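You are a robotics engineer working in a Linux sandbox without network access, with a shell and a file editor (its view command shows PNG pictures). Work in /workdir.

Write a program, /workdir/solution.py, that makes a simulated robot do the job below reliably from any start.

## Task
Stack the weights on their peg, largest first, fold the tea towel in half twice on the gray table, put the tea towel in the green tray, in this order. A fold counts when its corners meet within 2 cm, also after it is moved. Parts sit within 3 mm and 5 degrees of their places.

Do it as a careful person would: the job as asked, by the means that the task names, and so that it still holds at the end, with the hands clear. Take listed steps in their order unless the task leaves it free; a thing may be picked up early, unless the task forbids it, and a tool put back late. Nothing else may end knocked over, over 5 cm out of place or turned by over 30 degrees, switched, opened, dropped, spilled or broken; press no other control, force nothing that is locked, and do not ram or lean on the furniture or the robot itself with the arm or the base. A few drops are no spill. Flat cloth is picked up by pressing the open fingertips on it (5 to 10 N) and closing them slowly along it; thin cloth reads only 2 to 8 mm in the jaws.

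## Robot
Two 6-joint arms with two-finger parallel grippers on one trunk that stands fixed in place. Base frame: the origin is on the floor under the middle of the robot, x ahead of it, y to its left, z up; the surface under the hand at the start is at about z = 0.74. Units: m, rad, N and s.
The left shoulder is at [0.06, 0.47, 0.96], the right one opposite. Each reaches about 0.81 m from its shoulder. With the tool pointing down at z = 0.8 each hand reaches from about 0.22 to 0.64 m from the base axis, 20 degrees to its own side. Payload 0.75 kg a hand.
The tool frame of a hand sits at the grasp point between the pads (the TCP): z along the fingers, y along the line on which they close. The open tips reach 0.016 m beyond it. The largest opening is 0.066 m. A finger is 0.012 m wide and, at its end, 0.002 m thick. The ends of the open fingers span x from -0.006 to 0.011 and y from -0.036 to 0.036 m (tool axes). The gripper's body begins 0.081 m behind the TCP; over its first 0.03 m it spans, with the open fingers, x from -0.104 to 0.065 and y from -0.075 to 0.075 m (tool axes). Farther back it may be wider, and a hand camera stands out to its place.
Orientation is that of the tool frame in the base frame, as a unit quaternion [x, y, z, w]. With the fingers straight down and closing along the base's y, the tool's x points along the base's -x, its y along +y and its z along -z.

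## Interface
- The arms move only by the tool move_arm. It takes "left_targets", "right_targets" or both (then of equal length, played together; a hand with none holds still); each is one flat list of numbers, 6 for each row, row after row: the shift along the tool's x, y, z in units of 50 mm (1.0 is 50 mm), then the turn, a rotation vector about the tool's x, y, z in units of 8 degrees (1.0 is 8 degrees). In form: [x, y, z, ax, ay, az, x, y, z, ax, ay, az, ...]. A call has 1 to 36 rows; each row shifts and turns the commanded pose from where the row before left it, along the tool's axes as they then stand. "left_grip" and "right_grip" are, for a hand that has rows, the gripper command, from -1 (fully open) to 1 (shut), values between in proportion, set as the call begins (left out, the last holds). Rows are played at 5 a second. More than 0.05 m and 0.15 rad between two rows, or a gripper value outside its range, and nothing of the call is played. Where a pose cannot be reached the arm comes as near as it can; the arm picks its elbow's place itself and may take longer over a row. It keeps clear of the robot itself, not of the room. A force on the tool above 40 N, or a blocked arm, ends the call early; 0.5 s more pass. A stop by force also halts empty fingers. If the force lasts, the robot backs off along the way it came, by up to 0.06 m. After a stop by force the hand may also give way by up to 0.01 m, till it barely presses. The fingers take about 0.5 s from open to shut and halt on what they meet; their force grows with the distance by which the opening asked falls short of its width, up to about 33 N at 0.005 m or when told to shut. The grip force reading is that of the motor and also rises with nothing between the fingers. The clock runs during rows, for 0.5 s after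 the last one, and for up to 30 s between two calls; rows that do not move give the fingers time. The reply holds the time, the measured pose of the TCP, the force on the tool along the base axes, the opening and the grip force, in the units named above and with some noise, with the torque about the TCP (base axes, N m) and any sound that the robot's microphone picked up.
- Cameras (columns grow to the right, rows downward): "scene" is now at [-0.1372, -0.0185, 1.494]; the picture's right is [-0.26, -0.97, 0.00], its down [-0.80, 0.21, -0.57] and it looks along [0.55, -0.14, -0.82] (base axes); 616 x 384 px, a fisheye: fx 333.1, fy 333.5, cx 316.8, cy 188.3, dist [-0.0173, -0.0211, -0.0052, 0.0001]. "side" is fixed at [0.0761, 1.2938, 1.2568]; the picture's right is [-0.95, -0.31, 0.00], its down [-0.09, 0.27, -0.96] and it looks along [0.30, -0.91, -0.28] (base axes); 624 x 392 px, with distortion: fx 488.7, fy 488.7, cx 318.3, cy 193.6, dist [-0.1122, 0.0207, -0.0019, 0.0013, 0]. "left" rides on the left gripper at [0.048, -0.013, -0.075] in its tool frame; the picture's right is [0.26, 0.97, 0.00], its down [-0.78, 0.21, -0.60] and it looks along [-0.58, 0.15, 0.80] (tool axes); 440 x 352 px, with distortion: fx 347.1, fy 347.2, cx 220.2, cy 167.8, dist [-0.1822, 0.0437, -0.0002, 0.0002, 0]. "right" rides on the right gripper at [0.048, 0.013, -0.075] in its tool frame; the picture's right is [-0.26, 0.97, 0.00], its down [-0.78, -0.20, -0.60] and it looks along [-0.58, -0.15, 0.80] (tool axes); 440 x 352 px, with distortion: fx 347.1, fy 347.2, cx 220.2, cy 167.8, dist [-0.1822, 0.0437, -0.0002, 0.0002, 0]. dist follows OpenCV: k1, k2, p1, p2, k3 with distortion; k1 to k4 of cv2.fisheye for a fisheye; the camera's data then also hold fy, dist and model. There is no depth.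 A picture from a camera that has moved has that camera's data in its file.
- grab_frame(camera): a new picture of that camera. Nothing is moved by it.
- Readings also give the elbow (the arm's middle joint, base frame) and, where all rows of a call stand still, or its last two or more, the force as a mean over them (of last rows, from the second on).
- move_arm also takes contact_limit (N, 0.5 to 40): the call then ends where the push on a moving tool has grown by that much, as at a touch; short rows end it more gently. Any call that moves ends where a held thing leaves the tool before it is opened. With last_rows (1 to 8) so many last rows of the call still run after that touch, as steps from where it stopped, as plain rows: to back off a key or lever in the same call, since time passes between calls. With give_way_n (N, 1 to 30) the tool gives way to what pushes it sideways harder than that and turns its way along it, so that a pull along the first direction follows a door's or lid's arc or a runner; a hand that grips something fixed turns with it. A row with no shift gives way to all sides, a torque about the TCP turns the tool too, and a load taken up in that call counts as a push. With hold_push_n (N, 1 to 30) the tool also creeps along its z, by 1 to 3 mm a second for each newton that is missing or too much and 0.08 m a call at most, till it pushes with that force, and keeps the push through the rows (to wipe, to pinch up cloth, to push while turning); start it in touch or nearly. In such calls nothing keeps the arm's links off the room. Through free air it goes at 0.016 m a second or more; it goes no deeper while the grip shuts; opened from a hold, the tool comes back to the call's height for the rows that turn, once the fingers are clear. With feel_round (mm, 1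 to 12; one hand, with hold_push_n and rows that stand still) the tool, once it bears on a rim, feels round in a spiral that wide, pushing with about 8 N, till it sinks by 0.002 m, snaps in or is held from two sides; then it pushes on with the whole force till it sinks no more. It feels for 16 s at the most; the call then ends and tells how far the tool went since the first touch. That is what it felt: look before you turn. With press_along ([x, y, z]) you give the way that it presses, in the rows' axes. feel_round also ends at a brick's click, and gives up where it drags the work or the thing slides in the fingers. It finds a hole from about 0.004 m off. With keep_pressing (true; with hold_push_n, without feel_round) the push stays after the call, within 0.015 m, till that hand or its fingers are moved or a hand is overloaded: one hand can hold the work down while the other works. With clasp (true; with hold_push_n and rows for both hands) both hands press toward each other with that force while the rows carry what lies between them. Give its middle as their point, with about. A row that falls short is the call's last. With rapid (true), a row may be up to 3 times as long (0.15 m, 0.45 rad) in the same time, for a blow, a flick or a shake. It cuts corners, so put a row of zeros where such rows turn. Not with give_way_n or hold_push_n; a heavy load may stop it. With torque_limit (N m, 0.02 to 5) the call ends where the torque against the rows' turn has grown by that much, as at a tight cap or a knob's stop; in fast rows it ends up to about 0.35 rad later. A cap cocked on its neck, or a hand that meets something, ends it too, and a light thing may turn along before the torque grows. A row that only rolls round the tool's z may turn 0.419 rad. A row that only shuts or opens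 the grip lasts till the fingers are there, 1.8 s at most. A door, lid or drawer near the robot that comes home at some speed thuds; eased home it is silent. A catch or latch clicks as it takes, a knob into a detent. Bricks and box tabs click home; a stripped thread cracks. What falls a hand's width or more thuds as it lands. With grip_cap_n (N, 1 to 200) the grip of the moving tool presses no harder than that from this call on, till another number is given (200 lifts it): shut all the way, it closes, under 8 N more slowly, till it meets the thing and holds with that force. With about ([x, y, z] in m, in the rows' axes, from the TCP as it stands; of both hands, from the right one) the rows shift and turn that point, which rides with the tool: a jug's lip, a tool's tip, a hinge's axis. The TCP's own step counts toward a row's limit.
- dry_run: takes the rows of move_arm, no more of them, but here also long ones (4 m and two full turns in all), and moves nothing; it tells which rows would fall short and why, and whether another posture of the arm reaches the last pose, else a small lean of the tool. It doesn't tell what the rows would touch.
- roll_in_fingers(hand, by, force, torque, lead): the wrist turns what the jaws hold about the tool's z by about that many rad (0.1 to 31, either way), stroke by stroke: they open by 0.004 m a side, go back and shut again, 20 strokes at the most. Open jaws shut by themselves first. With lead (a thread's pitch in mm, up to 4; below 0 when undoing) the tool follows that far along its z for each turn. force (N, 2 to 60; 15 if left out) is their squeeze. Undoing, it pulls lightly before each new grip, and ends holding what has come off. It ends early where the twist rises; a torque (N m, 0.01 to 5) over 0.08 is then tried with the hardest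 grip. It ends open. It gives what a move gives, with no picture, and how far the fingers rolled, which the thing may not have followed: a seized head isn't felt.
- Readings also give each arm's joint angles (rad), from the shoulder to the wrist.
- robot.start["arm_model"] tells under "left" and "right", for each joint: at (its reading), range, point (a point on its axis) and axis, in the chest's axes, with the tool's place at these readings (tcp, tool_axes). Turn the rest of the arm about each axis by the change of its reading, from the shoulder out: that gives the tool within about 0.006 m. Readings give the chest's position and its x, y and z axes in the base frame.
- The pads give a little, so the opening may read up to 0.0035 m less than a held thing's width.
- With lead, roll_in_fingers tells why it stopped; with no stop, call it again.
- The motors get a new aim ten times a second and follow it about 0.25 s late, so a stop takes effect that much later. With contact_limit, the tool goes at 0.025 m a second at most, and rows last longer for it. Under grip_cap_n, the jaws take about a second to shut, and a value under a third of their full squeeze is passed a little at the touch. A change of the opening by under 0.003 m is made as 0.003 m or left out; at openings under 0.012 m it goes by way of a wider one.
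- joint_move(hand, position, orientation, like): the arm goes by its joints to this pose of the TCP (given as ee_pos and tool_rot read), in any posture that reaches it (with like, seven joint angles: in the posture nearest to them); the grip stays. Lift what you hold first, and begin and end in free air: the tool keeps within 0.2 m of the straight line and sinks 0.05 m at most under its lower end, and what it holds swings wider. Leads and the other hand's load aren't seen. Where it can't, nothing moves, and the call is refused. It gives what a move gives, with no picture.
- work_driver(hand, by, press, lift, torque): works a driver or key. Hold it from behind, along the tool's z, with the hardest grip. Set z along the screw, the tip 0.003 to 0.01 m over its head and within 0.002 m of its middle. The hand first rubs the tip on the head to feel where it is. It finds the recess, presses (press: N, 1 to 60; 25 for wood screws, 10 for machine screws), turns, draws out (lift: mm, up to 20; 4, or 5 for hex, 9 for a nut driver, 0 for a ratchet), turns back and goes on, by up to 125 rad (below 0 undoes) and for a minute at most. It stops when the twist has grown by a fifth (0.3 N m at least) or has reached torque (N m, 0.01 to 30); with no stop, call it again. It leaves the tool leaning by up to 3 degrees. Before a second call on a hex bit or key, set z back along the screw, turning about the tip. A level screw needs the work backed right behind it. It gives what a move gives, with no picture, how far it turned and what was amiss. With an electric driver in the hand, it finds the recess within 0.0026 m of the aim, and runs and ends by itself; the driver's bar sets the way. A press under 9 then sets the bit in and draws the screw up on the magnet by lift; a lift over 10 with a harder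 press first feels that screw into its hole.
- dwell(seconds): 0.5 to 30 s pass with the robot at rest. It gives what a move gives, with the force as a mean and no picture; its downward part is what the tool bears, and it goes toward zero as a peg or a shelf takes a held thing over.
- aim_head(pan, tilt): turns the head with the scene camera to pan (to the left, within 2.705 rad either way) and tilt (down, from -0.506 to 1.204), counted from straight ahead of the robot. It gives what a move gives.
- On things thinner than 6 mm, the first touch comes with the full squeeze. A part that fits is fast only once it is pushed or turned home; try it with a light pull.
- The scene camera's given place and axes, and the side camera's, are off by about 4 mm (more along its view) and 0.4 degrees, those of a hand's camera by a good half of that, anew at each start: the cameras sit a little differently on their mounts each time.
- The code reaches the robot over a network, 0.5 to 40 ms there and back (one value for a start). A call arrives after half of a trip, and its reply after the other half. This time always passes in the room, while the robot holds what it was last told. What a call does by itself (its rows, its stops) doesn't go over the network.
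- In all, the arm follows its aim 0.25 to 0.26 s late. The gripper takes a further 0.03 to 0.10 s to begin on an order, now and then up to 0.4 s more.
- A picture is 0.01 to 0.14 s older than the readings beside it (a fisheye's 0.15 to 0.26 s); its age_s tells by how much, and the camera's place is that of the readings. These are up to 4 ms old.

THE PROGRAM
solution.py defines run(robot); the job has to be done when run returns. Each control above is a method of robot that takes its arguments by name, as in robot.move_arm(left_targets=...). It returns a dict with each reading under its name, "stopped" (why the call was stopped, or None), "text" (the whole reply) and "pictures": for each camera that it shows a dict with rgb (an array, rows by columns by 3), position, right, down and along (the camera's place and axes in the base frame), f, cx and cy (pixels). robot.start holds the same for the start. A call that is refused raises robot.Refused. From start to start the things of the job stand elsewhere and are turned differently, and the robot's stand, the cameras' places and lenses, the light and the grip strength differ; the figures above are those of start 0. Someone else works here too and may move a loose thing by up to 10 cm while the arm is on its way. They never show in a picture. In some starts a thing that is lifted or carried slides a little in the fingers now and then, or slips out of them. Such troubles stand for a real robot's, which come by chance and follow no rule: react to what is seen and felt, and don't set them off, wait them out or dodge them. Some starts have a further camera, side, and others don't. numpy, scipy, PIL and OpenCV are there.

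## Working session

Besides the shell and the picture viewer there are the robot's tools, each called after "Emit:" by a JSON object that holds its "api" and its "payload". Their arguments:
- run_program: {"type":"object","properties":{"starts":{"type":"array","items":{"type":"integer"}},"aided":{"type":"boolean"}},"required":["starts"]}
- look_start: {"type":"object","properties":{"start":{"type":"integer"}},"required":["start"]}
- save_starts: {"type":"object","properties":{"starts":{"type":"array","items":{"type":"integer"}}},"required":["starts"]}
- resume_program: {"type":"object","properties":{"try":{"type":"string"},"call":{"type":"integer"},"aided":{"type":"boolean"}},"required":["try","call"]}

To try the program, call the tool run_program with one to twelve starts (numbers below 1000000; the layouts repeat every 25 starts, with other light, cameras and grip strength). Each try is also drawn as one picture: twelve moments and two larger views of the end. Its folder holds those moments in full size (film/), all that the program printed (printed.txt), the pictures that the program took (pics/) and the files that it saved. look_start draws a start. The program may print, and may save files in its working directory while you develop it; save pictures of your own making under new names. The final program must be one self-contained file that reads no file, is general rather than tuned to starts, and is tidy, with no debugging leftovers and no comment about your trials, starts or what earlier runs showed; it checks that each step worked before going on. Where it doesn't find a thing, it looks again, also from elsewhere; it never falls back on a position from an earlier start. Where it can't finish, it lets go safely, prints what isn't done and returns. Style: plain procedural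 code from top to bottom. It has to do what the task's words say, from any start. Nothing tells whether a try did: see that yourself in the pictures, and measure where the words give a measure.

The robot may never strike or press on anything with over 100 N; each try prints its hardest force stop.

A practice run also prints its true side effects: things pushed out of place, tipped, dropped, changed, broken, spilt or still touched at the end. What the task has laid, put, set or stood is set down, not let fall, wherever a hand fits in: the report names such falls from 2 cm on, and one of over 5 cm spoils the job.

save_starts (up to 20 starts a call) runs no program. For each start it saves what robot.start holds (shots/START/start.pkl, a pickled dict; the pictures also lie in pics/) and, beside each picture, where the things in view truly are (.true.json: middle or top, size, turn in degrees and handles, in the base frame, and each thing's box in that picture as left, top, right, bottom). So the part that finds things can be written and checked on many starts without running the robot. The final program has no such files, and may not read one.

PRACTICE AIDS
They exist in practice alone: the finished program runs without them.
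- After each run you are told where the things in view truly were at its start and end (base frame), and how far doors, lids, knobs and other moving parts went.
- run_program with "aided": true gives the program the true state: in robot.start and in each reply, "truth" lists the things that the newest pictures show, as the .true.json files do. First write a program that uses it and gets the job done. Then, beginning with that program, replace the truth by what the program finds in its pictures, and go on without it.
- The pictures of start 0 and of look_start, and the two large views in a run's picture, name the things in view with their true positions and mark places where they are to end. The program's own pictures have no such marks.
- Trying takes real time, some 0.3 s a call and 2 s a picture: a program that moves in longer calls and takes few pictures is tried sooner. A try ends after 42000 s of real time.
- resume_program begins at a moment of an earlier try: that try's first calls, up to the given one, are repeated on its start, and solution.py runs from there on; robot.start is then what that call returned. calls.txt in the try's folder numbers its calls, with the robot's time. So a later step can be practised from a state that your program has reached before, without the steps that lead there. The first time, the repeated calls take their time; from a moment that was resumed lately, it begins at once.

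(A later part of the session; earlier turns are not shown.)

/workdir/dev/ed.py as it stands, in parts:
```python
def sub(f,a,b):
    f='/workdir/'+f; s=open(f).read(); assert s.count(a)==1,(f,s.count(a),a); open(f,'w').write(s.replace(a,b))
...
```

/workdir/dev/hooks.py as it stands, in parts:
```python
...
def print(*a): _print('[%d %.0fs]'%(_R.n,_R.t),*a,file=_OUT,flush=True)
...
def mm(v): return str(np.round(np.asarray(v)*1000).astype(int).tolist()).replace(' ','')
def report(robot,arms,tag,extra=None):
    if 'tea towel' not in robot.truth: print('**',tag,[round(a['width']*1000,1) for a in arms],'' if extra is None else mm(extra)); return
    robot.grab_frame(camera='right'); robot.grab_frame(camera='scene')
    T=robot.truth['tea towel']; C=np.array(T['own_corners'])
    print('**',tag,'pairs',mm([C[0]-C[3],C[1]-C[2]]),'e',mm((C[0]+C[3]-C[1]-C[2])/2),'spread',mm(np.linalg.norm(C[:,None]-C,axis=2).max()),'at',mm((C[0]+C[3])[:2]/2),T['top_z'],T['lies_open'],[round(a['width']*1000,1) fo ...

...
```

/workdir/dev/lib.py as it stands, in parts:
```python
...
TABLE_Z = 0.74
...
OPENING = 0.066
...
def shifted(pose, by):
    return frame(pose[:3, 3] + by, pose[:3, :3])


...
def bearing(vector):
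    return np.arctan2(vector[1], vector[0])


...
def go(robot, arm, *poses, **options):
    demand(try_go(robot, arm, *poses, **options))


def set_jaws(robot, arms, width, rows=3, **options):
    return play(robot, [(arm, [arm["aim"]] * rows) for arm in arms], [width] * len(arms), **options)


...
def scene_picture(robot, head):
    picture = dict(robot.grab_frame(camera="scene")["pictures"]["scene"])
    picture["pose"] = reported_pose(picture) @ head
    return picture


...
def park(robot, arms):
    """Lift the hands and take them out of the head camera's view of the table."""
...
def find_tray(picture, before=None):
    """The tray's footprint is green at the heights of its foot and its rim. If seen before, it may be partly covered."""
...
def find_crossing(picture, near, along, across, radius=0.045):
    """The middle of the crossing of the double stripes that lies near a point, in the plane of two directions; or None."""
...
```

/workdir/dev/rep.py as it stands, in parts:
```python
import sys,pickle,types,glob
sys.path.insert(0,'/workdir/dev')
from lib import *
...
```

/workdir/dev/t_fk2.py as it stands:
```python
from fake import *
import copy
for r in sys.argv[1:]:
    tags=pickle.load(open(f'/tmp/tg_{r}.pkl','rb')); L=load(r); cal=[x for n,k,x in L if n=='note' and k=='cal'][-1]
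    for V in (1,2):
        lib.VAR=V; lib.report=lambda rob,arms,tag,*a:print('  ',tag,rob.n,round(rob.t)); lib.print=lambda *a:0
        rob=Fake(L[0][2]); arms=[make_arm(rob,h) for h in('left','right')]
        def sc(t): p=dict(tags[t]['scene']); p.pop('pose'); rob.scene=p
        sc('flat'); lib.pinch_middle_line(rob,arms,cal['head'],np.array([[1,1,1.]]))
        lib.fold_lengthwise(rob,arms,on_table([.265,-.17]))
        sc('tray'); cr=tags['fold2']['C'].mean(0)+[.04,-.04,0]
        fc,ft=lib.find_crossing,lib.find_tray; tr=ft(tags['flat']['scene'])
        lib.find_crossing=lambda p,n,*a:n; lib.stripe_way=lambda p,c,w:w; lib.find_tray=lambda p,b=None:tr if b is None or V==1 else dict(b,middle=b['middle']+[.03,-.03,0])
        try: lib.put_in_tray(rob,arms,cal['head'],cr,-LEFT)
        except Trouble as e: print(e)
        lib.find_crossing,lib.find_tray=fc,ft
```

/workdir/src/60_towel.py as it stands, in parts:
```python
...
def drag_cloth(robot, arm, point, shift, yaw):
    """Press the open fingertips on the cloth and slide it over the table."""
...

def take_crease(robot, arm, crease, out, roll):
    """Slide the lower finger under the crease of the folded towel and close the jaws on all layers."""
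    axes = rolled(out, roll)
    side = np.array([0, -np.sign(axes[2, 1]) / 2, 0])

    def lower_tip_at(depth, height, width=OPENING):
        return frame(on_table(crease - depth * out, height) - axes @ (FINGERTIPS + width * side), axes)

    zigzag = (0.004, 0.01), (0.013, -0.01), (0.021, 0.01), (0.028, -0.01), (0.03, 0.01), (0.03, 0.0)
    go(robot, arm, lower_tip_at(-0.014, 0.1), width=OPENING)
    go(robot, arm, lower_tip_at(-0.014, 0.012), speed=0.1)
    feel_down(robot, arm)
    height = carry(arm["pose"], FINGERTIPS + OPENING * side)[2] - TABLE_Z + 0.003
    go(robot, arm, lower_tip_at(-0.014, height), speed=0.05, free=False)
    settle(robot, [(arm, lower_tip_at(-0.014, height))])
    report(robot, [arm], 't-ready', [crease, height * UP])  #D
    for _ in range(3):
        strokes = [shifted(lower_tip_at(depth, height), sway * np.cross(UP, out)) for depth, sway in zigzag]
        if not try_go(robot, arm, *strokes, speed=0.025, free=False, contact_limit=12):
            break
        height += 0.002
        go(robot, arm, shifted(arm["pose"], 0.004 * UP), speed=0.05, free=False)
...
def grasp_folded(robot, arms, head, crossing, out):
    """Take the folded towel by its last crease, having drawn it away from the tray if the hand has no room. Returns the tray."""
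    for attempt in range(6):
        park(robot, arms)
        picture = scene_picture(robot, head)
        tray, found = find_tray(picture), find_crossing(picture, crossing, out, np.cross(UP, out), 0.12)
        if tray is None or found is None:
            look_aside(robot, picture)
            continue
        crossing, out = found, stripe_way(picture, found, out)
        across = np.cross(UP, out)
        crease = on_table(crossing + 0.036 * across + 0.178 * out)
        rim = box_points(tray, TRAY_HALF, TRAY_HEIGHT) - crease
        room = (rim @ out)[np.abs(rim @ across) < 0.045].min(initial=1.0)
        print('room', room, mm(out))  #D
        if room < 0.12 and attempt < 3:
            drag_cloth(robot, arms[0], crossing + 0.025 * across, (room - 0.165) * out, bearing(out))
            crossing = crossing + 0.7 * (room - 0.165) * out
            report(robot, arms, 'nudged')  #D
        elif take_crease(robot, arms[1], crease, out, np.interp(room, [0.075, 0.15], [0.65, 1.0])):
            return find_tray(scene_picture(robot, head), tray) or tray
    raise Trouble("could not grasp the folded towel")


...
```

```bash
cd /workdir && cp -r src src_046 && cat dev/ed.py dev/mkresume.py && cat > /tmp/e1.py <<'E'
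import sys; sys.path.insert(0,'/workdir/dev')
from ed import *
f='src/60_towel.py'
sub(f,'def take_crease(robot, arm, crease, out, roll):','def take_crease(robot, arm, crease, out, roll, clearance):')
sub(f,'[2] - TABLE_Z + 0.003\n    go(robot, arm, lower_tip_at(-0.014, height)','[2] - TABLE_Z + clearance\n    go(robot, arm, lower_tip_at(-0.014, height)')
sub(f,'''    for attempt in range(6):
        park(robot, arms)
        picture = scene_picture(robot, head)
        tray, found''','''    (left, right), misses = arms, 0
    for attempt in range(8):
        park(robot, arms)
        picture = scene_picture(robot, head)
        tray, found''')
sub(f,'''            drag_cloth(robot, arms[0], crossing + 0.025 * across, (room - 0.165) * out, bearing(out))
            crossing = crossing + 0.7 * (room - 0.165) * out
            report(robot, arms, 'nudged')  #D
        elif take_crease(robot, arms[1], crease, out, np.interp(room, [0.075, 0.15], [0.65, 1.0])):
            return find_tray(scene_picture(robot, head), tray) or tray
''','''            drag_cloth(robot, left, crossing + 0.025 * across, (room - 0.165) * out, bearing(out))
            crossing = crossing + 0.7 * (room - 0.165) * out
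            report(robot, arms, 'nudged')  #D
            continue
        held = take_crease(robot, right, crease, out, np.interp(room, [0.075, 0.15], [0.65, 1.0]), 0.001 if misses else 0.003)
        picture = scene_picture(robot, head)
        found = find_crossing(picture, crossing - 0.015 * out, out, across, 0.025)
        shoved = 0.0 if found is None else (crossing - found) @ out
        print('shoved', mm(shoved))  #D
        if held and shoved < 0.008 + 0.003 * misses:
            return find_tray(picture, tray) or tray
        misses += 1
        set_jaws(robot, [right], OPENING, rows=1)
        go(robot, right, shifted(right["pose"], 0.04 * out), speed=0.06)
''')
E
python3 /tmp/e1.py && python3 dev/build.py dev && cd dev && python3 t_fk2.py 037_start52 | tail -5
```

```text
def sub(f,a,b):
    f='/workdir/'+f; s=open(f).read(); assert s.count(a)==1,(f,s.count(a),a); open(f,'w').write(s.replace(a,b))
def fn(f,name,new):
    "replace a whole top-level function"
    import re
    f='/workdir/'+f; s=open(f).read(); m=re.search(r'^def %s\(.*?(?=\n\n\n|\Z)'%name,s,re.S|re.M); assert m,(f,name)
    s=s[:m.start()]+new.strip('\n')+s[m.end():] if new else s[:m.start()]+s[m.end():].lstrip('\n')
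    open(f,'w').write(s.rstrip('\n')+'\n')
# mkresume.py RUN CALL -> exp/res.py with resumed(robot) -> arms, head
from kn import *
import base64
run,call=sys.argv[1],int(sys.argv[2]); L=load(run); rob=types.SimpleNamespace(start=L[0][2]); arms=[make_arm(rob,h) for h in('left','right')]
cal=[r for n,k,r in L if n=='note' and k=='cal']
if cal:
    head=cal[-1]['head']
    for a,b in zip(arms,cal[-1]['arms']): a['errors']=b['errors']; a['white']=b.get('white')
else:
    s,SP=known_start(rob,arms); p=[r for n,k,r in L if n=='grab_frame' and k['camera']=='scene'][0]
    rob.grab_frame=lambda camera:p; lib.print=lambda *a:0; head=known_head(rob,s,SP)
    arms[0]['white']=np.median([white_of(r['pictures']['left']['rgb']) for n,k,r in L if n=='grab_frame' and k['camera']=='left'],0)
c=0;W=[]
for n,kw,r in L[1:]:
    if n=='note':
        if kw=='w': W.append(r)
        continue
    c+=1
    if c>call: break
    for a in arms:
        if a['hand']+'_targets' in kw:
            for row in np.reshape(kw[a['hand']+'_targets'],(-1,6)): a['aim']=a['aim']@frame(row[:3]*.05,turn(row[3:]*np.radians(8)))
            take_reading(a,r)
            if r['stopped'] or any(k.startswith(a['hand']) and 'out of reach' in k for k in r): a['aim']=a['read']
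b=base64.b64encode(pickle.dumps((arms,head,W[-4:]))).decode()
open('/workdir/exp/res.py','w').write(f"def resumed(robot):\n    import pickle,base64\n    return pickle.loads(base64.b64decode('{b}'))\n")
   t-shut 97 147
   t-end 98 154
   t-down 100 163
   tray 103 169
the towel does not lie within the tray
```

```bash
cd /workdir && cat src/50_weights.py
```

```text
# ---------------------------------------------------------------- stacking the weights

def close_picture(robot, arm):
    return add_colours(hand_picture(robot, arm), arm["white"])


def rise(robot, arm):
    """Lift the hand clear of the peg, going on if a slipping weight stops it once."""
    lack = TABLE_Z + SAFE_HEIGHT - arm["pose"][2, 3]
    clear = drawn_in(arm, shifted(arm["pose"], lack * UP), 0.0)
    if lack > 0.008 and try_go(robot, arm, clear):
        go(robot, arm, clear)


def survey(robot, arm, head):
    """A picture from the head with the arm out of its way."""
    park(robot, [arm])
    picture = scene_picture(robot, head)
    return add_colours(picture, white_of(picture["rgb"]))


def look_at(robot, arm, kind, place):
    """Pose of a weight or of the bare stand near a place, from two views of the hand camera; or None."""
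    for _ in range(3):
        rise(robot, arm)
        facing, pictures = bearing(place - arm["shoulder"]), []
        for back, yaw in ((0.09, facing + 0.45), (0.05, facing - 0.35)):
            view = frame(on_table(place - back * heading(yaw), SAFE_HEIGHT + 0.005), attitude(yaw))
            go(robot, arm, drawn_in(arm, view), width=OPENING, rest=2)
            pictures.append(close_picture(robot, arm))
        found = spot(pictures[-1], kind, place[2], place - 0.13, place + 0.13)
        if not found:
            break
        pose, moved = fit_disc(pictures, kind, found[0]), np.linalg.norm(found[0] - place) > 0.04
        if pose is not None and not moved:
            wreport(robot, arm, 'seen', kind, pose)  #D
            return pose
        place = found[0]
    return None


def on_rim(weight):
    return weight[2, 2] < 0.6


def lies_at(robot, arm, kind, place):
    pose = look_at(robot, arm, kind, place)
    return pose is not None and np.linalg.norm(pose[:3, 3] - place) < 0.008


def search(robot, arm, head, kind, place):
    """Look for a thing where it is thought to be, then where the head sees its like, then all over the board."""
    pose = look_at(robot, arm, kind, place)
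    if pose is not None:
        return pose
    around = [np.array([x, y, place[2]]) for x in (0.34, 0.47, 0.6) for y in (0.42, 0.24)]
    for place in spot(survey(robot, arm, head), kind, place[2]) + around:
        pose = look_at(robot, arm, kind, place)
        if pose is not None:
            return pose
    return None


def seat(count):
    """Height over the stand's foot of the middle of the weight that lies on this many others."""
    return BASE_HEIGHT + (count + 0.5) * THICKNESS


def stack_points(stand, count):
    """Points that bound the stand with this many weights on it."""
    weights = [(RADIUS[kind], seat(k) + THICKNESS / 2) for k, kind in enumerate(WEIGHTS[:count])]
    return carry(stand, circles((RADIUS["stand"], BASE_HEIGHT), *weights, *[(0.012, z) for z in (0.04, 0.06, 0.08, PEG_TOP)]))


def strain(arm, pose):
    """How awkward a pose is: too far out, too near the trunk, leaning too much, or with the wrist nearly straight."""
    tangent = np.cross(UP, pose[:3, 3] - arm["shoulder"])
    q = inverse(arm, frame(pose[:3, 3], pointing(pose[:3, 2], tangent)), arm["at"])
    rearmost = carry(pose, HAND_OUTLINE)[:, 0].min()
    return (200 * max(0.0, overreach(arm, pose) + 0.006) + 100 * max(0.0, TRUNK_FRONT - rearmost)
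            + 4 * max(0.0, np.arccos(-pose[2, 2]) - 0.6) + 8 * max(0.0, 0.35 - np.sin(q[4]) * np.cos(q[3])))


def lean_for(arm, stand):
    """How far the fingers have to lean from the peg for the hand to reach over it."""
    tip = carry(stand, (PEG_TOP + 0.02) * UP)
    for lean in np.arange(0.15, 0.8, 0.02):
        pose = tips_at(tip, swing(UP, stand[:3, 2]) @ attitude(bearing(tip - arm["shoulder"]), lean))
        if overreach(arm, pose) < -0.02:
            break
    return lean, pose


def measure_peg(robot, arm, stand, count):
    """The stand's pose from two close views of the free end of its peg, or None."""
    over, pictures = lean_for(arm, stand)[1], []
    for roll in (0.6, -0.6):
        go(robot, arm, over @ frame(np.zeros(3), turn(roll * UP)), speed=0.15, rest=2)
        pictures.append(close_picture(robot, arm))
    guesses = [shifted(stand, by) for by in np.vstack([np.zeros(3), circles((0.004, 0.0), count=4)])]
    return best_fit(pictures, [peg_above(seat(count) - 0.005)], guesses, [0.004, 0.004, 0.003, 0.04, 0.04], (16, 10, 6, 4, 3, 3))


def inspect_stack(robot, arm, head, stand, count):
    """The pose of the stand and the number of weights that sit on it, given what they are thought to be."""
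    for count in [count, *range(count, -1, -1)]:
        kind, height = (WEIGHTS[count - 1], seat(count - 1)) if count else ("stand", 0.0)
        top = search(robot, arm, head, kind, carry(stand, max(height, BASE_HEIGHT / 2) * UP))
        if top is None or on_rim(top):
            continue
        if count and np.linalg.norm(top[:3, 3] - carry(stand, height * UP)) < 0.006:
            top[:3, :3] = stand[:3, :3]
        found = measure_peg(robot, arm, top @ frame(-height * UP), count)
        if found is not None and np.linalg.norm(top[:3, 3] - carry(found, height * UP)) < 0.006:
            wreport(robot, arm, 'peg', 'stand', found)  #D
            return found, count
    raise Trouble("the peg stand is not to be found")


def good_place(stand, home, board, towel, weights):
    """A place near the stand's home where it stands firmly on the board, clear of the towel and of the loose weights."""
    places = table_grid(home - 0.04, home + 0.041, 0.002, TABLE_Z + BOARD_HEIGHT).reshape(-1, 3)
    places = places[np.linalg.norm((places - home)[:, :2], axis=1) < 0.041]
    inside = depth_in(board, BOARD_HALF, places)
    cost = 0.2 * np.linalg.norm((places - stand[:3, 3])[:, :2], axis=1)
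    cost += 5 * np.maximum(0, 0.014 - inside) + np.maximum(0, 0.024 - inside)
    if towel is not None:
        aside = (np.abs((places - towel["middle"]) @ towel["axes"].T) - towel["half"]).max(1)
        cost += 0.7 * np.maximum(0, 0.075 - aside)
    for kind, place in weights.items():
        free = np.linalg.norm((places - place)[:, :2], axis=1) - RADIUS[kind] - RADIUS["stand"]
        cost += 10 * np.maximum(0, 0.014 - free)
    return places[cost.argmin()]


def move_stand(robot, arm, stand, place):
    """Take the stand by its peg and set it down upright at a place."""
    over, axis = lean_for(arm, stand)[1], stand[:3, 2]
    go(robot, arm, over, width=0.04)
    go(robot, arm, shifted(over, -0.052 * axis), speed=0.08)
    close_slowly(robot, [arm], [0.02, 0.0])
    if arm["width"] > 0.005:
        held = np.linalg.inv(stand) @ arm["pose"]
        goal = frame(place, swing(axis, UP) @ stand[:3, :3]) @ held
        lifted = shifted(goal, on_table(stand[:3, 3], BOARD_HEIGHT + 0.009) - place)
        wreport(robot, arm, 'grip', 'stand', stand)  #D
        if not try_go(robot, arm, lifted, shifted(goal, 0.009 * UP), speed=0.04, free=False):
            settle(robot, [(arm, shifted(goal, 0.007 * UP))], within=0.002)
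            try_go(robot, arm, shifted(goal, -0.002 * UP), speed=0.025, free=False)
        wreport(robot, arm, 'set', 'stand', arm['pose'] @ np.linalg.inv(held))  #D
    set_jaws(robot, [arm], 0.045, rows=1)
    rise(robot, arm)


def hand_gap(pose, width, points):
    """The least distance of these points from the fingers and the body of the hand."""
    x, y, z = carry(np.linalg.inv(pose), points).T
    back, out = FINGERTIPS[2] - z, np.abs(y) - width / 2
    fingers = np.max([np.abs(x - FINGERTIPS[0]) - 0.008 - 0.3 * back, out - 0.003 - 0.4 * back, -out, -back], axis=0)
    body = np.max([x - 0.07, -0.104 - x, np.abs(y) - 0.075, z + 0.072], axis=0)
    return np.minimum(fingers, body).min()


def grasp_for(arm, kind, weight, lean, opening, obstacles, tried):
    """The axes of a grasp across a weight that is easy on the arm, clear of everything else and unlike those tried."""
    middle, tilt = weight[:3, 3], swing(UP, weight[:3, 2] if weight[2, 2] < np.cos(0.11) else UP)
    facing, lowest, choices = bearing(middle - arm["shoulder"]), carry(weight, parts_of(kind)[0])[:, 2].min(), []
    for more in (0.0, 0.15, 0.3):
        for yaw in np.arange(-2.55, 2.6, 0.15):
            axes = tilt @ attitude(facing + yaw, lean + more)
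            pose = frame(middle - axes @ WEIGHT_HOLD, axes)
            tips = carry(pose, FINGERTIPS)[2] - abs(axes[2, 1]) * opening / 2
            cost = (0.1 * abs(yaw) + more + strain(arm, pose) + 200 * max(0.0, 0.012 - hand_gap(pose, opening, obstacles))
                    + 150 * max(0.0, lowest + 0.003 - tips) + 0.3 * sum(axes[:, 0] @ other[:, 0] > 0.97 for other in tried))
            choices.append((cost, axes))
    print('grasp', kind, np.argmin([c for c, _ in choices]), round(min(c for c, _ in choices), 2), round(lean, 2))  #D
    return min(choices, key=lambda choice: choice[0])[1]


def tip_over(robot, arm, kind, weight, board, obstacles):
    """Nudge a weight that stands on its rim onto the side that has more room. Returns where it should then lie."""
    middle, radius = weight[:3, 3], RADIUS[kind]
    axis = heading(bearing(weight[:3, 2]))
    way = max(axis, -axis, key=lambda way:
              min(0.03, np.linalg.norm(obstacles - middle - 0.025 * way, axis=1).min()) - 0.02 * way[1])
    ground = BOARD_HEIGHT if not board or depth_in(board, BOARD_HALF, middle[None])[0] > 0 else 0.0
    behind = on_table(middle - 0.022 * way, ground + 2 * radius - 0.005)
    poses = [leaned_out(arm, behind, attitude(bearing(way) + side * np.pi / 2), pivot) for side in (1, -1) for pivot in (way, None)]
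    start = min(poses, key=lambda pose: strain(arm, pose) + 0.3 * pose[:3, 0] @ unit(middle - arm["shoulder"]))
    go(robot, arm, frame(on_table(start[:3, 3], SAFE_HEIGHT), start[:3, :3]), shifted(start, 0.025 * UP), width=0.0)
    if ease_down(robot, arm, start) < 0.005:
        try_go(robot, arm, shifted(start, 0.034 * way), speed=0.025, free=False, contact_limit=16)
    rise(robot, arm)
    return on_table(middle + (radius + THICKNESS / 2) * way, BOARD_HEIGHT + 0.003)


def holds_weight(arm, kind):
    return abs(arm["width"] - 1.95 * RADIUS[kind] + 0.001) < 0.005


def held_pose(robot, arm, kind, held):
    """The pose in the hand of a weight that was last held like this, or None if it is no longer there."""
    if not holds_weight(arm, kind):
        return None
    picture = close_picture(robot, arm)
    slides = [frame(held[:3, 3] + [x, 0, z], turn(pitch * LEFT) @ held[:3, :3])
              for x, z in ((0, 0), (0.004, 0), (-0.004, 0), (0, 0.004)) for pitch in (0, -0.25, 0.25)]
    pose = best_fit([picture], parts_of(kind), [picture["tool"] @ slide for slide in slides],
                    [0.005, 0.002, 0.003, 0.2, 0.03], (20, 14, 9, 6, 4, 4))
    return None if pose is None else np.linalg.inv(picture["tool"]) @ pose


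def pick_weight(robot, arm, kind, weight, lean, obstacles, tried):
    """Grasp a weight and lift it a little, adding the grasp to those tried. Returns its pose in the hand, or None."""
    opening = min(OPENING, 2 * RADIUS[kind] + 0.016)
    axes, axis = grasp_for(arm, kind, weight, lean, opening, obstacles, tried), weight[:3, 2]
    tried.append(axes)
    ready = frame(weight[:3, 3] - axes @ WEIGHT_HOLD + 0.03 * axis, axes)
    go(robot, arm, frame(on_table(ready[:3, 3], SAFE_HEIGHT), axes), ready, rest=2)
    weight = best_fit([close_picture(robot, arm)], parts_of(kind), [weight],
                      [0.003, 0.003, 0.002, 0.06, 0.06], (14, 10, 7, 5, 3, 3))
    if weight is None:
        return None
    wreport(robot, arm, 'ready', kind, weight)  #D
    grasp = frame(weight[:3, 3] - axes @ WEIGHT_HOLD, axes)
    go(robot, arm, shifted(grasp, 0.018 * axis), speed=0.06, width=opening)
    settle(robot, [(arm, shifted(grasp, 0.018 * axis))])
    if ease_down(robot, arm, grasp) > 0.005:
        return None
    if arm["way"].any():
        settle(robot, [(arm, grasp)], within=0.0015, tries=2)
    if arm["force"][2] > BEARING_FORCE:
        try_go(robot, arm, shifted(arm["pose"], 0.001 * UP), speed=0.025, free=False)
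    wreport(robot, arm, 'at', kind, arm['pose'] @ np.linalg.inv(grasp) @ weight)  #D
    set_jaws(robot, [arm], 0.0, rows=1, grip_cap_n=30)
    held = np.linalg.inv(arm["pose"]) @ weight
    held = frame(held[:3, 3] * [1, 0, 1], pointing(held[:3, 2] * [1, 0, 1], LEFT))
    if holds_weight(arm, kind) and not try_go(robot, arm, shifted(grasp, 0.015 * UP), speed=0.06, rest=2):
        grasped, held = held, held_pose(robot, arm, kind, held)
        held is None or wreport(robot, arm, 'held', kind, arm['pose'] @ held)  #D
        if held is not None and np.linalg.norm(held[:3, 3] - grasped[:3, 3]) < 0.004 + 0.0006 * len(tried):
            return held
        ease_down(robot, arm, grasp if held is None else frame(weight[:3, 3] - axes @ held[:3, 3], axes))
    set_jaws(robot, [arm], opening, rows=1)
    return None


def thread_weight(robot, arm, kind, held, stand, count):
    """Carry the held weight over the peg and down it to its seat. Returns whether it got there."""
    axis, facing = stand[:3, 2], bearing(stand[:3, 3] - arm["shoulder"])
    touch = PEG_TOP + THICKNESS / 2

    def square(axes):
        return swing(axes @ held[:3, 2], axis) @ axes

    def at(height, axes):
        return frame(carry(stand, height * UP) - axes @ held[:3, 3], axes)

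    axes = min((square(attitude(facing + yaw)) for yaw in np.arange(-1.5, 1.6, 0.25)), key=lambda axes:
               0.3 * axes[:, 0] @ heading(facing) + strain(arm, at(touch, axes)) + strain(arm, at(seat(count), axes)))
    lifted = frame(on_table(arm["pose"][:3, 3], SAFE_HEIGHT), square(arm["pose"][:3, :3]))
    if try_go(robot, arm, lifted, at(touch + 0.025, axes), speed=0.15):
        return False
    for _ in range(5):
        if try_go(robot, arm, at(touch + 0.008, square(axes)), speed=0.05, rest=2):
            return False
        before, held = held, held_pose(robot, arm, kind, held)
        if held is None:
            return False
        if np.linalg.norm(gap(held, before) * [1, 1, 1, 0.03, 0.03, 0.03]) < 0.003:
            settle(robot, [(arm, at(touch + 0.004, square(axes)))], within=0.0006, tries=5)
            wreport(robot, arm, 'over', kind, arm['pose'] @ held, stand)  #D
            if ease_down(robot, arm, at(touch - 0.016, arm["pose"][:3, :3])) < 0.008:
                break
    else:
        return False
    wreport(robot, arm, 'in', kind, arm['pose'] @ held, stand)  #D
    lack = ease_down(robot, arm, at(seat(count), square(axes)))
    wreport(robot, arm, 'seat', kind, arm['pose'] @ held, stand)  #D
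    tip = peg_above(min(seat(count + 1) + lack, PEG_TOP - 0.008))
    if best_fit([close_picture(robot, arm)], [tip], [stand], [0.003, 0.003, 0.003, 0.04, 0.04], (16, 10, 6, 4, 4)) is not None:
        return True
    print('PEG NOT SEEN')  #D
    return ease_down(robot, arm, at(seat(count) - 0.02, square(axes))) > 0.008 or not holds_weight(arm, kind)


def put_back(robot, arm, grasp):
    """Set a weight down again where it was taken from."""
    rise(robot, arm)
    if arm["width"] > 0.01:
        try_go(robot, arm, frame(on_table(grasp[:3, 3], SAFE_HEIGHT), grasp[:3, :3]), shifted(grasp, 0.02 * UP), speed=0.12)
        ease_down(robot, arm, grasp)


def stack_weights(robot, arm, head):
    """Stack all the weights. Returns the pose of their stand."""
    picture = survey(robot, arm, head)
    level = TABLE_Z + BOARD_HEIGHT + 0.005
    anywhere = np.array([0.45, 0.35, level])
    places = {kind: (spot(picture, kind, level) + [anywhere])[0] for kind in RADIUS}
    board, towel = find_board(picture, np.mean(list(places.values()), axis=0)), find_flat_towel(picture)
    stand, count = inspect_stack(robot, arm, head, frame(on_table(places.pop("stand"), BOARD_HEIGHT)), 0)
    home = carry(stand, PEG_TOP / 2 * UP)
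    for _ in range(3 if board else 0):
        place = good_place(stand, home, board, towel, places)
        print('place', (place - stand[:3, 3]).round(3), (place - home).round(3))  #D
        if not 0.01 < np.linalg.norm((place - stand[:3, 3])[:2]) < 0.055:
            break
        move_stand(robot, arm, stand, place)
        stand, count = inspect_stack(robot, arm, head, frame(place), 0)
    tried = {kind: [] for kind in WEIGHTS}
    for _ in range(25):
        kind = WEIGHTS[count]
        weight = search(robot, arm, head, kind, places[kind])
        if weight is None:
            raise Trouble(f"the {kind} weight is not to be found")
        places[kind] = weight[:3, 3]
        obstacles = [stack_points(stand, count)] + [places[other] + parts_of(other)[0] for other in WEIGHTS[count + 1:]]
        if board and weight[2, 3] < TABLE_Z + 0.011:
            obstacles.append(box_points(board, BOARD_HALF, BOARD_HEIGHT + 0.01))
        if on_rim(weight):
            places[kind] = tip_over(robot, arm, kind, weight, board, np.vstack(obstacles))
            continue
        held = pick_weight(robot, arm, kind, weight, lean_for(arm, stand)[0], np.vstack(obstacles), tried[kind])
        if held is not None:
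            grasp = frame(weight[:3, 3] - arm["pose"][:3, :3] @ held[:3, 3], arm["pose"][:3, :3])
            threaded = thread_weight(robot, arm, kind, held, stand, count)
            if not threaded:
                put_back(robot, arm, grasp)
            set_jaws(robot, [arm], min(OPENING, 2 * RADIUS[kind] + 0.016), rows=1)
            go(robot, arm, shifted(arm["pose"], 0.025 * stand[:3, 2]), speed=0.05)
            if threaded or lies_at(robot, arm, kind, carry(stand, seat(count) * UP)):
                count += 1
        stand, count = inspect_stack(robot, arm, head, stand, count)
        if count == len(WEIGHTS):
            return stand
    raise Trouble("the weights would not go on their peg")
```

Emit:
{"api": "run_program", "payload": {"starts": [144,126,149,151,169,156,161,159,165,173,158,174], "aided": true}}

```text
start 144: the program ran to its end; ended at 410 s after 329 calls; force stops 0; side effects: none; picture: runs/047_start144/film.png
truly, at the start (base frame, m): peg stand middle [0.601, 0.329, 0.795], turned -34.0 degrees; blue pattern weight middle [0.326, 0.388, 0.756], turned -156.0 degrees; orange pattern weight middle [0.455, 0.302, 0.756], turned 27.0 degrees; purple pattern weight middle [0.448, 0.423, 0.756], turned 86.0 degrees; yellow pattern weight middle [0.558, 0.423, 0.756], turned 2.0 degrees; red pattern weight middle [0.619, 0.441, 0.756], turned -167.0 degrees; tea towel middle [0.458, 0.031, 0.741], its own corners [[0.296, 0.26, 0.741], [0.299, -0.182, 0.741], [0.614, -0.191, 0.742], [0.612, 0.251, 0.741]], 100% lying open; gray table top [0.632, -0.13, 0.74], turned 90.0 degrees; linen tray top [0.507, -0.336, 0.744], turned -92.0 degrees; weights board middle [0.472, 0.388, 0.744], turned 86.0 degrees
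truly, at the end (base frame, m): peg stand middle [0.6, 0.329, 0.795], turned -34.0 degrees; blue pattern weight middle [0.6, 0.328, 0.768], turned 156.0 degrees; orange pattern weight middle [0.6, 0.328, 0.782], turned 36.0 degrees; purple pattern weight middle [0.6, 0.329, 0.796], turned 78.0 degrees; yellow pattern weight middle [0.6, 0.33, 0.81], turned -24.0 degrees; red pattern weight middle [0.6, 0.329, 0.824], turned 179.0 degrees; tea towel middle [0.508, -0.335, 0.749], its own corners [[0.43, -0.224, 0.745], [0.432, -0.234, 0.749], [0.423, -0.237, 0.751], [0.43, -0.238, 0.745]], 26% lying open; gray table top [0.632, -0.13, 0.74], turned 90.0 degrees; linen tray top [0.508, -0.336, 0.744], turned -92.0 degrees; weights board middle [0.472, 0.388, 0.744], turned 86.0 degrees

start 126: the program ran to its end; ended at 487 s after 377 calls; force stops 0; side effects: none; picture: runs/047_start126/film.png
truly, at the start (base frame, m): peg stand middle [0.58, 0.302, 0.795], turned -16.0 degrees; blue pattern weight middle [0.6, 0.478, 0.756], turned -153.0 degrees; orange pattern weight middle [0.442, 0.308, 0.756], turned 13.0 degrees; purple pattern weight middle [0.294, 0.455, 0.754], turned -32.0 degrees; yellow pattern weight middle [0.428, 0.407, 0.756], turned 138.0 degrees; red pattern weight middle [0.51, 0.441, 0.756], turned -159.0 degrees; tea towel middle [0.471, 0.047, 0.741], its own corners [[0.309, 0.277, 0.741], [0.312, -0.166, 0.741], [0.627, -0.176, 0.742], [0.625, 0.268, 0.741]], 100% lying open; gray table top [0.632, -0.13, 0.74], turned 90.0 degrees; linen tray top [0.492, -0.333, 0.744], turned -97.0 degrees; weights board middle [0.452, 0.395, 0.744], turned 90.0 degrees
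truly, at the end (base frame, m): peg stand middle [0.575, 0.342, 0.795], turned -16.0 degrees; blue pattern weight middle [0.575, 0.341, 0.768], turned -168.0 degrees; orange pattern weight middle [0.574, 0.341, 0.782], turned 21.0 degrees; purple pattern weight middle [0.574, 0.341, 0.796], turned 93.0 degrees; yellow pattern weight middle [0.575, 0.341, 0.81], turned 84.0 degrees; red pattern weight middle [0.574, 0.341, 0.824], turned -179.0 degrees; tea towel middle [0.489, -0.332, 0.749], its own corners [[0.421, -0.213, 0.745], [0.428, -0.224, 0.749], [0.417, -0.227, 0.751], [0.421, -0.225, 0.745]], 25% lying open; gray table top [0.632, -0.13, 0.74], turned 90.0 degrees; linen tray top [0.492, -0.333, 0.744], turned -97.0 degrees; weights board middle [0.452, 0.395, 0.744], turned 90.0 degrees

start 149: the program ran to its end; ended at 484 s after 382 calls; force stops 0; side effects: none; picture: runs/047_start149/film.png
truly, at the start (base frame, m): peg stand middle [0.591, 0.307, 0.795], turned 87.0 degrees; blue pattern weight middle [0.301, 0.292, 0.756], turned 16.0 degrees; orange pattern weight middle [0.465, 0.177, 0.756], turned 170.0 degrees; purple pattern weight middle [0.366, 0.218, 0.756], turned 107.0 degrees; yellow pattern weight middle [0.292, 0.181, 0.755], turned -12.0 degrees; red pattern weight middle [0.578, 0.192, 0.756], turned 101.0 degrees; tea towel middle [0.466, -0.12, 0.741], its own corners [[0.305, 0.11, 0.741], [0.306, -0.333, 0.741], [0.622, -0.343, 0.742], [0.62, 0.1, 0.741]], 100% lying open; gray table top [0.632, -0.28, 0.74], turned 90.0 degrees; linen tray top [0.553, -0.553, 0.744], turned -90.0 degrees; weights board middle [0.447, 0.244, 0.744], turned 89.0 degrees
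truly, at the end (base frame, m): peg stand middle [0.574, 0.303, 0.795], turned 87.0 degrees; blue pattern weight middle [0.574, 0.303, 0.768], turned -9.0 degrees; orange pattern weight middle [0.573, 0.303, 0.782], turned -172.0 degrees; purple pattern weight middle [0.573, 0.302, 0.796], turned 127.0 degrees; yellow pattern weight middle [0.573, 0.304, 0.81], turned 126.0 degrees; red pattern weight middle [0.573, 0.303, 0.824], turned 127.0 degrees; tea towel middle [0.553, -0.551, 0.749], its own corners [[0.469, -0.447, 0.745], [0.476, -0.453, 0.748], [0.473, -0.447, 0.751], [0.469, -0.463, 0.745]], 26% lying open; gray table top [0.632, -0.28, 0.74], turned 90.0 degrees; linen tray top [0.553, -0.553, 0.744], turned -90.0 degrees; green tray middle [0.553, -0.553, 0.755], turned -90.0 degrees

start 151: the program ran to its end; ended at 482 s after 380 calls; force stops 0; side effects: none; picture: runs/047_start151/film.png
truly, at the start (base frame, m): peg stand middle [0.58, 0.302, 0.795], turned -16.0 degrees; blue pattern weight middle [0.6, 0.478, 0.756], turned -153.0 degrees; orange pattern weight middle [0.442, 0.308, 0.756], turned 13.0 degrees; purple pattern weight middle [0.294, 0.455, 0.754], turned -32.0 degrees; yellow pattern weight middle [0.428, 0.407, 0.756], turned 138.0 degrees; red pattern weight middle [0.51, 0.441, 0.756], turned -159.0 degrees; tea towel middle [0.471, 0.047, 0.741], its own corners [[0.309, 0.277, 0.741], [0.312, -0.166, 0.741], [0.627, -0.176, 0.742], [0.625, 0.268, 0.741]], 100% lying open; gray table top [0.632, -0.13, 0.74], turned 90.0 degrees; linen tray top [0.492, -0.333, 0.744], turned -97.0 degrees; weights board middle [0.452, 0.395, 0.744], turned 90.0 degrees
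truly, at the end (base frame, m): peg stand middle [0.574, 0.343, 0.795], turned -15.0 degrees; blue pattern weight middle [0.573, 0.343, 0.768], turned -168.0 degrees; orange pattern weight middle [0.573, 0.343, 0.782], turned 23.0 degrees; purple pattern weight middle [0.573, 0.342, 0.796], turned 95.0 degrees; yellow pattern weight middle [0.573, 0.342, 0.81], turned 130.0 degrees; red pattern weight middle [0.573, 0.342, 0.824], turned -178.0 degrees; tea towel middle [0.497, -0.342, 0.749], its own corners [[0.433, -0.222, 0.745], [0.435, -0.237, 0.749], [0.428, -0.23, 0.751], [0.432, -0.237, 0.745]], 26% lying open; gray table top [0.632, -0.13, 0.74], turned 90.0 degrees; linen tray top [0.492, -0.333, 0.744], turned -97.0 degrees; weights board middle [0.452, 0.395, 0.744], turned 90.0 degrees

start 169: the program ran to its end; ended at 417 s after 335 calls; force stops 0; side effects: none; picture: runs/047_start169/film.png
truly, at the start (base frame, m): peg stand middle [0.601, 0.33, 0.795], turned -34.0 degrees; blue pattern weight middle [0.326, 0.388, 0.756], turned -156.0 degrees; orange pattern weight middle [0.455, 0.302, 0.756], turned 27.0 degrees; purple pattern weight middle [0.448, 0.424, 0.756], turned 86.0 degrees; yellow pattern weight middle [0.558, 0.423, 0.756], turned 2.0 degrees; red pattern weight middle [0.619, 0.441, 0.756], turned -167.0 degrees; tea towel middle [0.458, 0.031, 0.741], its own corners [[0.296, 0.261, 0.741], [0.299, -0.182, 0.741], [0.614, -0.191, 0.742], [0.612, 0.252, 0.741]], 100% lying open; gray table top [0.632, -0.13, 0.74], turned 90.0 degrees; linen tray top [0.507, -0.335, 0.744], turned -92.0 degrees; weights board middle [0.472, 0.388, 0.744], turned 86.0 degrees
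truly, at the end (base frame, m): peg stand middle [0.6, 0.33, 0.795], turned -34.0 degrees; blue pattern weight middle [0.6, 0.329, 0.768], turned 156.0 degrees; orange pattern weight middle [0.599, 0.329, 0.782], turned 36.0 degrees; purple pattern weight middle [0.599, 0.33, 0.796], turned 78.0 degrees; yellow pattern weight middle [0.599, 0.33, 0.81], turned -24.0 degrees; red pattern weight middle [0.599, 0.33, 0.824], turned -179.0 degrees; tea towel middle [0.508, -0.334, 0.75], its own corners [[0.43, -0.223, 0.745], [0.432, -0.238, 0.749], [0.423, -0.236, 0.751], [0.431, -0.236, 0.745]], 26% lying open; gray table top [0.632, -0.13, 0.74], turned 90.0 degrees; linen tray top [0.507, -0.335, 0.744], turned -92.0 degrees; weights board middle [0.472, 0.388, 0.744], turned 86.0 degrees

start 156: the program ran to its end; ended at 618 s after 470 calls; force stops 0; side effects: none; picture: runs/047_start156/film.png
truly, at the start (base frame, m): peg stand middle [0.615, 0.306, 0.792], turned -143.0 degrees; blue pattern weight middle [0.395, 0.423, 0.756], turned 66.0 degrees; orange pattern weight middle [0.461, 0.315, 0.756], turned -173.0 degrees; purple pattern weight middle [0.288, 0.399, 0.754], turned 76.0 degrees; yellow pattern weight middle [0.573, 0.448, 0.756], turned -101.0 degrees; red pattern weight middle [0.506, 0.416, 0.756], turned -159.0 degrees; tea towel middle [0.471, 0.047, 0.741], its own corners [[0.309, 0.277, 0.741], [0.312, -0.166, 0.741], [0.627, -0.176, 0.742], [0.625, 0.268, 0.741]], 100% lying open; gray table top [0.632, -0.13, 0.74], turned 90.0 degrees; linen tray top [0.578, -0.355, 0.744], turned -108.0 degrees; weights board middle [0.444, 0.391, 0.744], turned 91.0 degrees
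truly, at the end (base frame, m): peg stand middle [0.58, 0.326, 0.795], turned -143.0 degrees; blue pattern weight middle [0.58, 0.326, 0.768], turned 57.0 degrees; orange pattern weight middle [0.58, 0.326, 0.782], turned 172.0 degrees; purple pattern weight middle [0.579, 0.326, 0.796], turned -52.0 degrees; yellow pattern weight middle [0.58, 0.326, 0.81], turned -118.0 degrees; red pattern weight middle [0.579, 0.326, 0.824], turned 174.0 degrees; tea towel middle [0.585, -0.349, 0.749], its own corners [[0.532, -0.224, 0.745], [0.526, -0.236, 0.749], [0.517, -0.237, 0.751], [0.532, -0.239, 0.745]], 27% lying open; gray table top [0.632, -0.13, 0.74], turned 90.0 degrees; linen tray top [0.578, -0.355, 0.744], turned -108.0 degrees; weights board middle [0.444, 0.391, 0.744], turned 91.0 degrees

start 161: the program ran to its end; ended at 457 s after 366 calls; force stops 0; side effects: none; picture: runs/047_start161/film.png
truly, at the start (base frame, m): peg stand middle [0.39, 0.308, 0.795], turned -174.0 degrees; blue pattern weight middle [0.549, 0.372, 0.756], turned 79.0 degrees; orange pattern weight middle [0.292, 0.283, 0.753], turned 88.0 degrees; purple pattern weight middle [0.522, 0.444, 0.756], turned 96.0 degrees; yellow pattern weight middle [0.381, 0.467, 0.756], turned 126.0 degrees; red pattern weight middle [0.452, 0.431, 0.756], turned 19.0 degrees; tea towel middle [0.421, 0.047, 0.741], its own corners [[0.259, 0.277, 0.741], [0.262, -0.166, 0.741], [0.577, -0.176, 0.742], [0.575, 0.268, 0.741]], 100% lying open; gray table top [0.582, -0.13, 0.74], turned 90.0 degrees; linen tray top [0.44, -0.371, 0.744], turned -74.0 degrees; weights board middle [0.402, 0.395, 0.744], turned 90.0 degrees; green tray middle [0.44, -0.371,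 0.755], turned -74.0 degrees
truly, at the end (base frame, m): peg stand middle [0.392, 0.335, 0.795], turned -175.0 degrees; blue pattern weight middle [0.391, 0.335, 0.768], turned 77.0 degrees; orange pattern weight middle [0.391, 0.335, 0.782], turned -24.0 degrees; purple pattern weight middle [0.391, 0.335, 0.796], turned 76.0 degrees; yellow pattern weight middle [0.391, 0.336, 0.81], turned 87.0 degrees; red pattern weight middle [0.392, 0.336, 0.824], turned 2.0 degrees; tea towel middle [0.445, -0.367, 0.748], its own corners [[0.353, -0.268, 0.745], [0.358, -0.275, 0.749], [0.35, -0.279, 0.751], [0.354, -0.282, 0.745]], 26% lying open; gray table top [0.582, -0.13, 0.74], turned 90.0 degrees; linen tray top [0.44, -0.371, 0.744], turned -74.0 degrees; weights board middle [0.402, 0.395, 0.744], turned 90.0 degrees; green tray middle [0.44, -0.371, 0.755], turned -74.0 degrees

start 159: the program ran to its end; ended at 407 s after 333 calls; force stops 0; side effects: none; picture: runs/047_start159/film.png
truly, at the start (base frame, m): peg stand middle [0.317, 0.406, 0.795], turned -172.0 degrees; blue pattern weight middle [0.456, 0.31, 0.756], turned -177.0 degrees; orange pattern weight middle [0.614, 0.393, 0.753], turned 12.0 degrees; purple pattern weight middle [0.338, 0.278, 0.756], turned -174.0 degrees; yellow pattern weight middle [0.613, 0.316, 0.753], turned -90.0 degrees; red pattern weight middle [0.427, 0.252, 0.756], turned -97.0 degrees; tea towel middle [0.479, -0.013, 0.741], its own corners [[0.314, 0.214, 0.741], [0.323, -0.229, 0.741], [0.638, -0.233, 0.742], [0.63, 0.209, 0.741]], 100% lying open; gray table top [0.632, -0.18, 0.74], turned 90.0 degrees; linen tray top [0.591, -0.407, 0.744], turned -66.0 degrees; weights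 board middle [0.452, 0.345, 0.744], turned 90.0 degrees
truly, at the end (base frame, m): peg stand middle [0.319, 0.406, 0.795], turned -173.0 degrees; blue pattern weight middle [0.319, 0.407, 0.768], turned -132.0 degrees; orange pattern weight middle [0.318, 0.406, 0.782], turned -13.0 degrees; purple pattern weight middle [0.319, 0.406, 0.796], turned -161.0 degrees; yellow pattern weight middle [0.318, 0.407, 0.81], turned -149.0 degrees; red pattern weight middle [0.318, 0.407, 0.824], turned -85.0 degrees; tea towel middle [0.602, -0.408, 0.749], its own corners [[0.493, -0.328, 0.745], [0.496, -0.338, 0.749], [0.488, -0.342, 0.751], [0.496, -0.341, 0.745]], 26% lying open; gray table top [0.632, -0.18, 0.74], turned 90.0 degrees; linen tray top [0.591, -0.407, 0.744], turned -66.0 degrees; weights board middle [0.451, 0.343, 0.744], turned 90.0 degrees

start 165: the program ran to its end; ended at 464 s after 364 calls; force stops 0; side effects: none; picture: runs/047_start165/film.png
truly, at the start (base frame, m): peg stand middle [0.54, 0.232, 0.793], turned 91.0 degrees; blue pattern weight middle [0.32, 0.392, 0.756], turned 89.0 degrees; orange pattern weight middle [0.369, 0.316, 0.756], turned 165.0 degrees; purple pattern weight middle [0.29, 0.321, 0.756], turned 108.0 degrees; yellow pattern weight middle [0.407, 0.429, 0.756], turned -141.0 degrees; red pattern weight middle [0.3, 0.257, 0.756], turned 171.0 degrees; tea towel middle [0.421, -0.003, 0.741], its own corners [[0.259, 0.227, 0.741], [0.262, -0.216, 0.741], [0.577, -0.226, 0.742], [0.575, 0.217, 0.741]], 100% lying open; gray table top [0.582, -0.18, 0.74], turned 90.0 degrees; linen tray top [0.437, -0.403, 0.744], turned -102.0 degrees; weights board middle [0.419, 0.344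, 0.744], turned 89.0 degrees; green tray middle [0.437, -0.403, 0.755], turned -102.0 degrees
truly, at the end (base frame, m): peg stand middle [0.541, 0.273, 0.795], turned 91.0 degrees; blue pattern weight middle [0.54, 0.273, 0.768], turned 23.0 degrees; orange pattern weight middle [0.541, 0.272, 0.782], turned 169.0 degrees; purple pattern weight middle [0.54, 0.273, 0.796], turned 179.0 degrees; yellow pattern weight middle [0.54, 0.273, 0.81], turned -157.0 degrees; red pattern weight middle [0.54, 0.273, 0.824], turned -168.0 degrees; tea towel middle [0.439, -0.398, 0.748], its own corners [[0.382, -0.276, 0.745], [0.381, -0.284, 0.749], [0.371, -0.286, 0.751], [0.382, -0.289, 0.745]], 27% lying open; gray table top [0.582, -0.18, 0.74], turned 90.0 degrees; linen tray top [0.437, -0.403, 0.744], turned -102.0 degrees; green tray middle [0.437, -0.403, 0.755], turned -102.0 degrees; weights board middle [0.419, 0.344, 0.744], turned 89.0 degrees

start 173: the program ran to its end; ended at 438 s after 349 calls; force stops 0; side effects: none; picture: runs/047_start173/film.png
truly, at the start (base frame, m): peg stand middle [0.548, 0.235, 0.793], turned -61.0 degrees; blue pattern weight middle [0.285, 0.384, 0.753], turned 81.0 degrees; orange pattern weight middle [0.413, 0.304, 0.756], turned 3.0 degrees; purple pattern weight middle [0.32, 0.263, 0.756], turned 136.0 degrees; yellow pattern weight middle [0.472, 0.405, 0.756], turned 65.0 degrees; red pattern weight middle [0.566, 0.414, 0.756], turned -171.0 degrees; tea towel middle [0.471, -0.003, 0.741], its own corners [[0.309, 0.227, 0.741], [0.312, -0.216, 0.741], [0.627, -0.226, 0.742], [0.625, 0.218, 0.741]], 100% lying open; gray table top [0.632, -0.18, 0.74], turned 90.0 degrees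; linen tray top [0.56, -0.436, 0.744], turned -65.0 degrees; weights board middle [0.452, 0.345, 0.744], turned 90.0 degrees
truly, at the end (base frame, m): peg stand middle [0.545, 0.277, 0.795], turned -60.0 degrees; blue pattern weight middle [0.544, 0.277, 0.768], turned -152.0 degrees; orange pattern weight middle [0.544, 0.276, 0.782], turned 9.0 degrees; purple pattern weight middle [0.544, 0.276, 0.796], turned 154.0 degrees; yellow pattern weight middle [0.544, 0.277, 0.81], turned 51.0 degrees; red pattern weight middle [0.544, 0.277, 0.824], turned 173.0 degrees; tea towel middle [0.564, -0.432, 0.749], its own corners [[0.452, -0.352, 0.745], [0.463, -0.366, 0.749], [0.456, -0.357, 0.751], [0.455, -0.369, 0.745]], 27% lying open; gray table top [0.632, -0.18, 0.74], turned 90.0 degrees; linen tray top [0.56, -0.436, 0.744], turned -65.0 degrees; weights board middle [0.452, 0.345, 0.744], turned 90.0 degrees

start 158: the program ran to its end; ended at 449 s after 347 calls; force stops 0; side effects: none; picture: runs/047_start158/film.png
truly, at the start (base frame, m): peg stand middle [0.597, 0.278, 0.792], turned -97.0 degrees; blue pattern weight middle [0.297, 0.421, 0.755], turned 11.0 degrees; orange pattern weight middle [0.418, 0.283, 0.753], turned -77.0 degrees; purple pattern weight middle [0.289, 0.319, 0.753], turned -33.0 degrees; yellow pattern weight middle [0.443, 0.368, 0.756], turned 48.0 degrees; red pattern weight middle [0.541, 0.384, 0.756], turned -114.0 degrees; tea towel middle [0.471, 0.047, 0.741], its own corners [[0.309, 0.277, 0.741], [0.312, -0.166, 0.741], [0.627, -0.176, 0.742], [0.625, 0.267, 0.741]], 100% lying open; gray table top [0.632, -0.13, 0.74], turned 90.0 degrees; linen tray top [0.594, -0.373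, 0.744], turned -68.0 degrees; weights board middle [0.452, 0.395, 0.744], turned 90.0 degrees
truly, at the end (base frame, m): peg stand middle [0.599, 0.318, 0.795], turned -97.0 degrees; blue pattern weight middle [0.599, 0.318, 0.768], turned -126.0 degrees; orange pattern weight middle [0.598, 0.318, 0.782], turned -31.0 degrees; purple pattern weight middle [0.599, 0.317, 0.796], turned 114.0 degrees; yellow pattern weight middle [0.598, 0.318, 0.81], turned 48.0 degrees; red pattern weight middle [0.598, 0.318, 0.824], turned -121.0 degrees; tea towel middle [0.605, -0.367, 0.748], its own corners [[0.498, -0.282, 0.745], [0.506, -0.291, 0.748], [0.497, -0.295, 0.751], [0.501, -0.299, 0.745]], 27% lying open; gray table top [0.632, -0.13, 0.74], turned 90.0 degrees; linen tray top [0.594, -0.373, 0.744], turned -68.0 degrees; weights board middle [0.452, 0.395, 0.744], turned 90.0 degrees

start 174: the program ran to its end; ended at 525 s after 393 calls; force stops 0; side effects: none; picture: runs/047_start174/film.png
truly, at the start (base frame, m): peg stand middle [0.591, 0.307, 0.795], turned 87.0 degrees; blue pattern weight middle [0.301, 0.292, 0.756], turned 16.0 degrees; orange pattern weight middle [0.465, 0.177, 0.756], turned 170.0 degrees; purple pattern weight middle [0.366, 0.218, 0.756], turned 107.0 degrees; yellow pattern weight middle [0.292, 0.181, 0.755], turned -12.0 degrees; red pattern weight middle [0.578, 0.192, 0.756], turned 101.0 degrees; tea towel middle [0.466, -0.12, 0.741], its own corners [[0.305, 0.11, 0.741], [0.306, -0.333, 0.741], [0.622, -0.343, 0.742], [0.62, 0.1, 0.741]], 100% lying open; gray table top [0.632, -0.28, 0.74], turned 90.0 degrees; linen tray top [0.553, -0.553, 0.744], turned -90.0 degrees
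truly, at the end (base frame, m): peg stand middle [0.576, 0.308, 0.795], turned 87.0 degrees; blue pattern weight middle [0.577, 0.308, 0.768], turned 0.0 degrees; orange pattern weight middle [0.576, 0.309, 0.782], turned -172.0 degrees; purple pattern weight middle [0.577, 0.308, 0.796], turned 128.0 degrees; yellow pattern weight middle [0.577, 0.308, 0.81], turned -22.0 degrees; red pattern weight middle [0.576, 0.308, 0.824], turned 98.0 degrees; tea towel middle [0.555, -0.554, 0.749], its own corners [[0.472, -0.446, 0.745], [0.478, -0.459, 0.749], [0.47, -0.457, 0.751], [0.472, -0.461, 0.745]], 26% lying open; gray table top [0.632, -0.28, 0.74], turned 90.0 degrees; linen tray top [0.553, -0.553, 0.744], turned -90.0 degrees; green tray middle [0.553, -0.553, 0.755], turned -90.0 degrees
```

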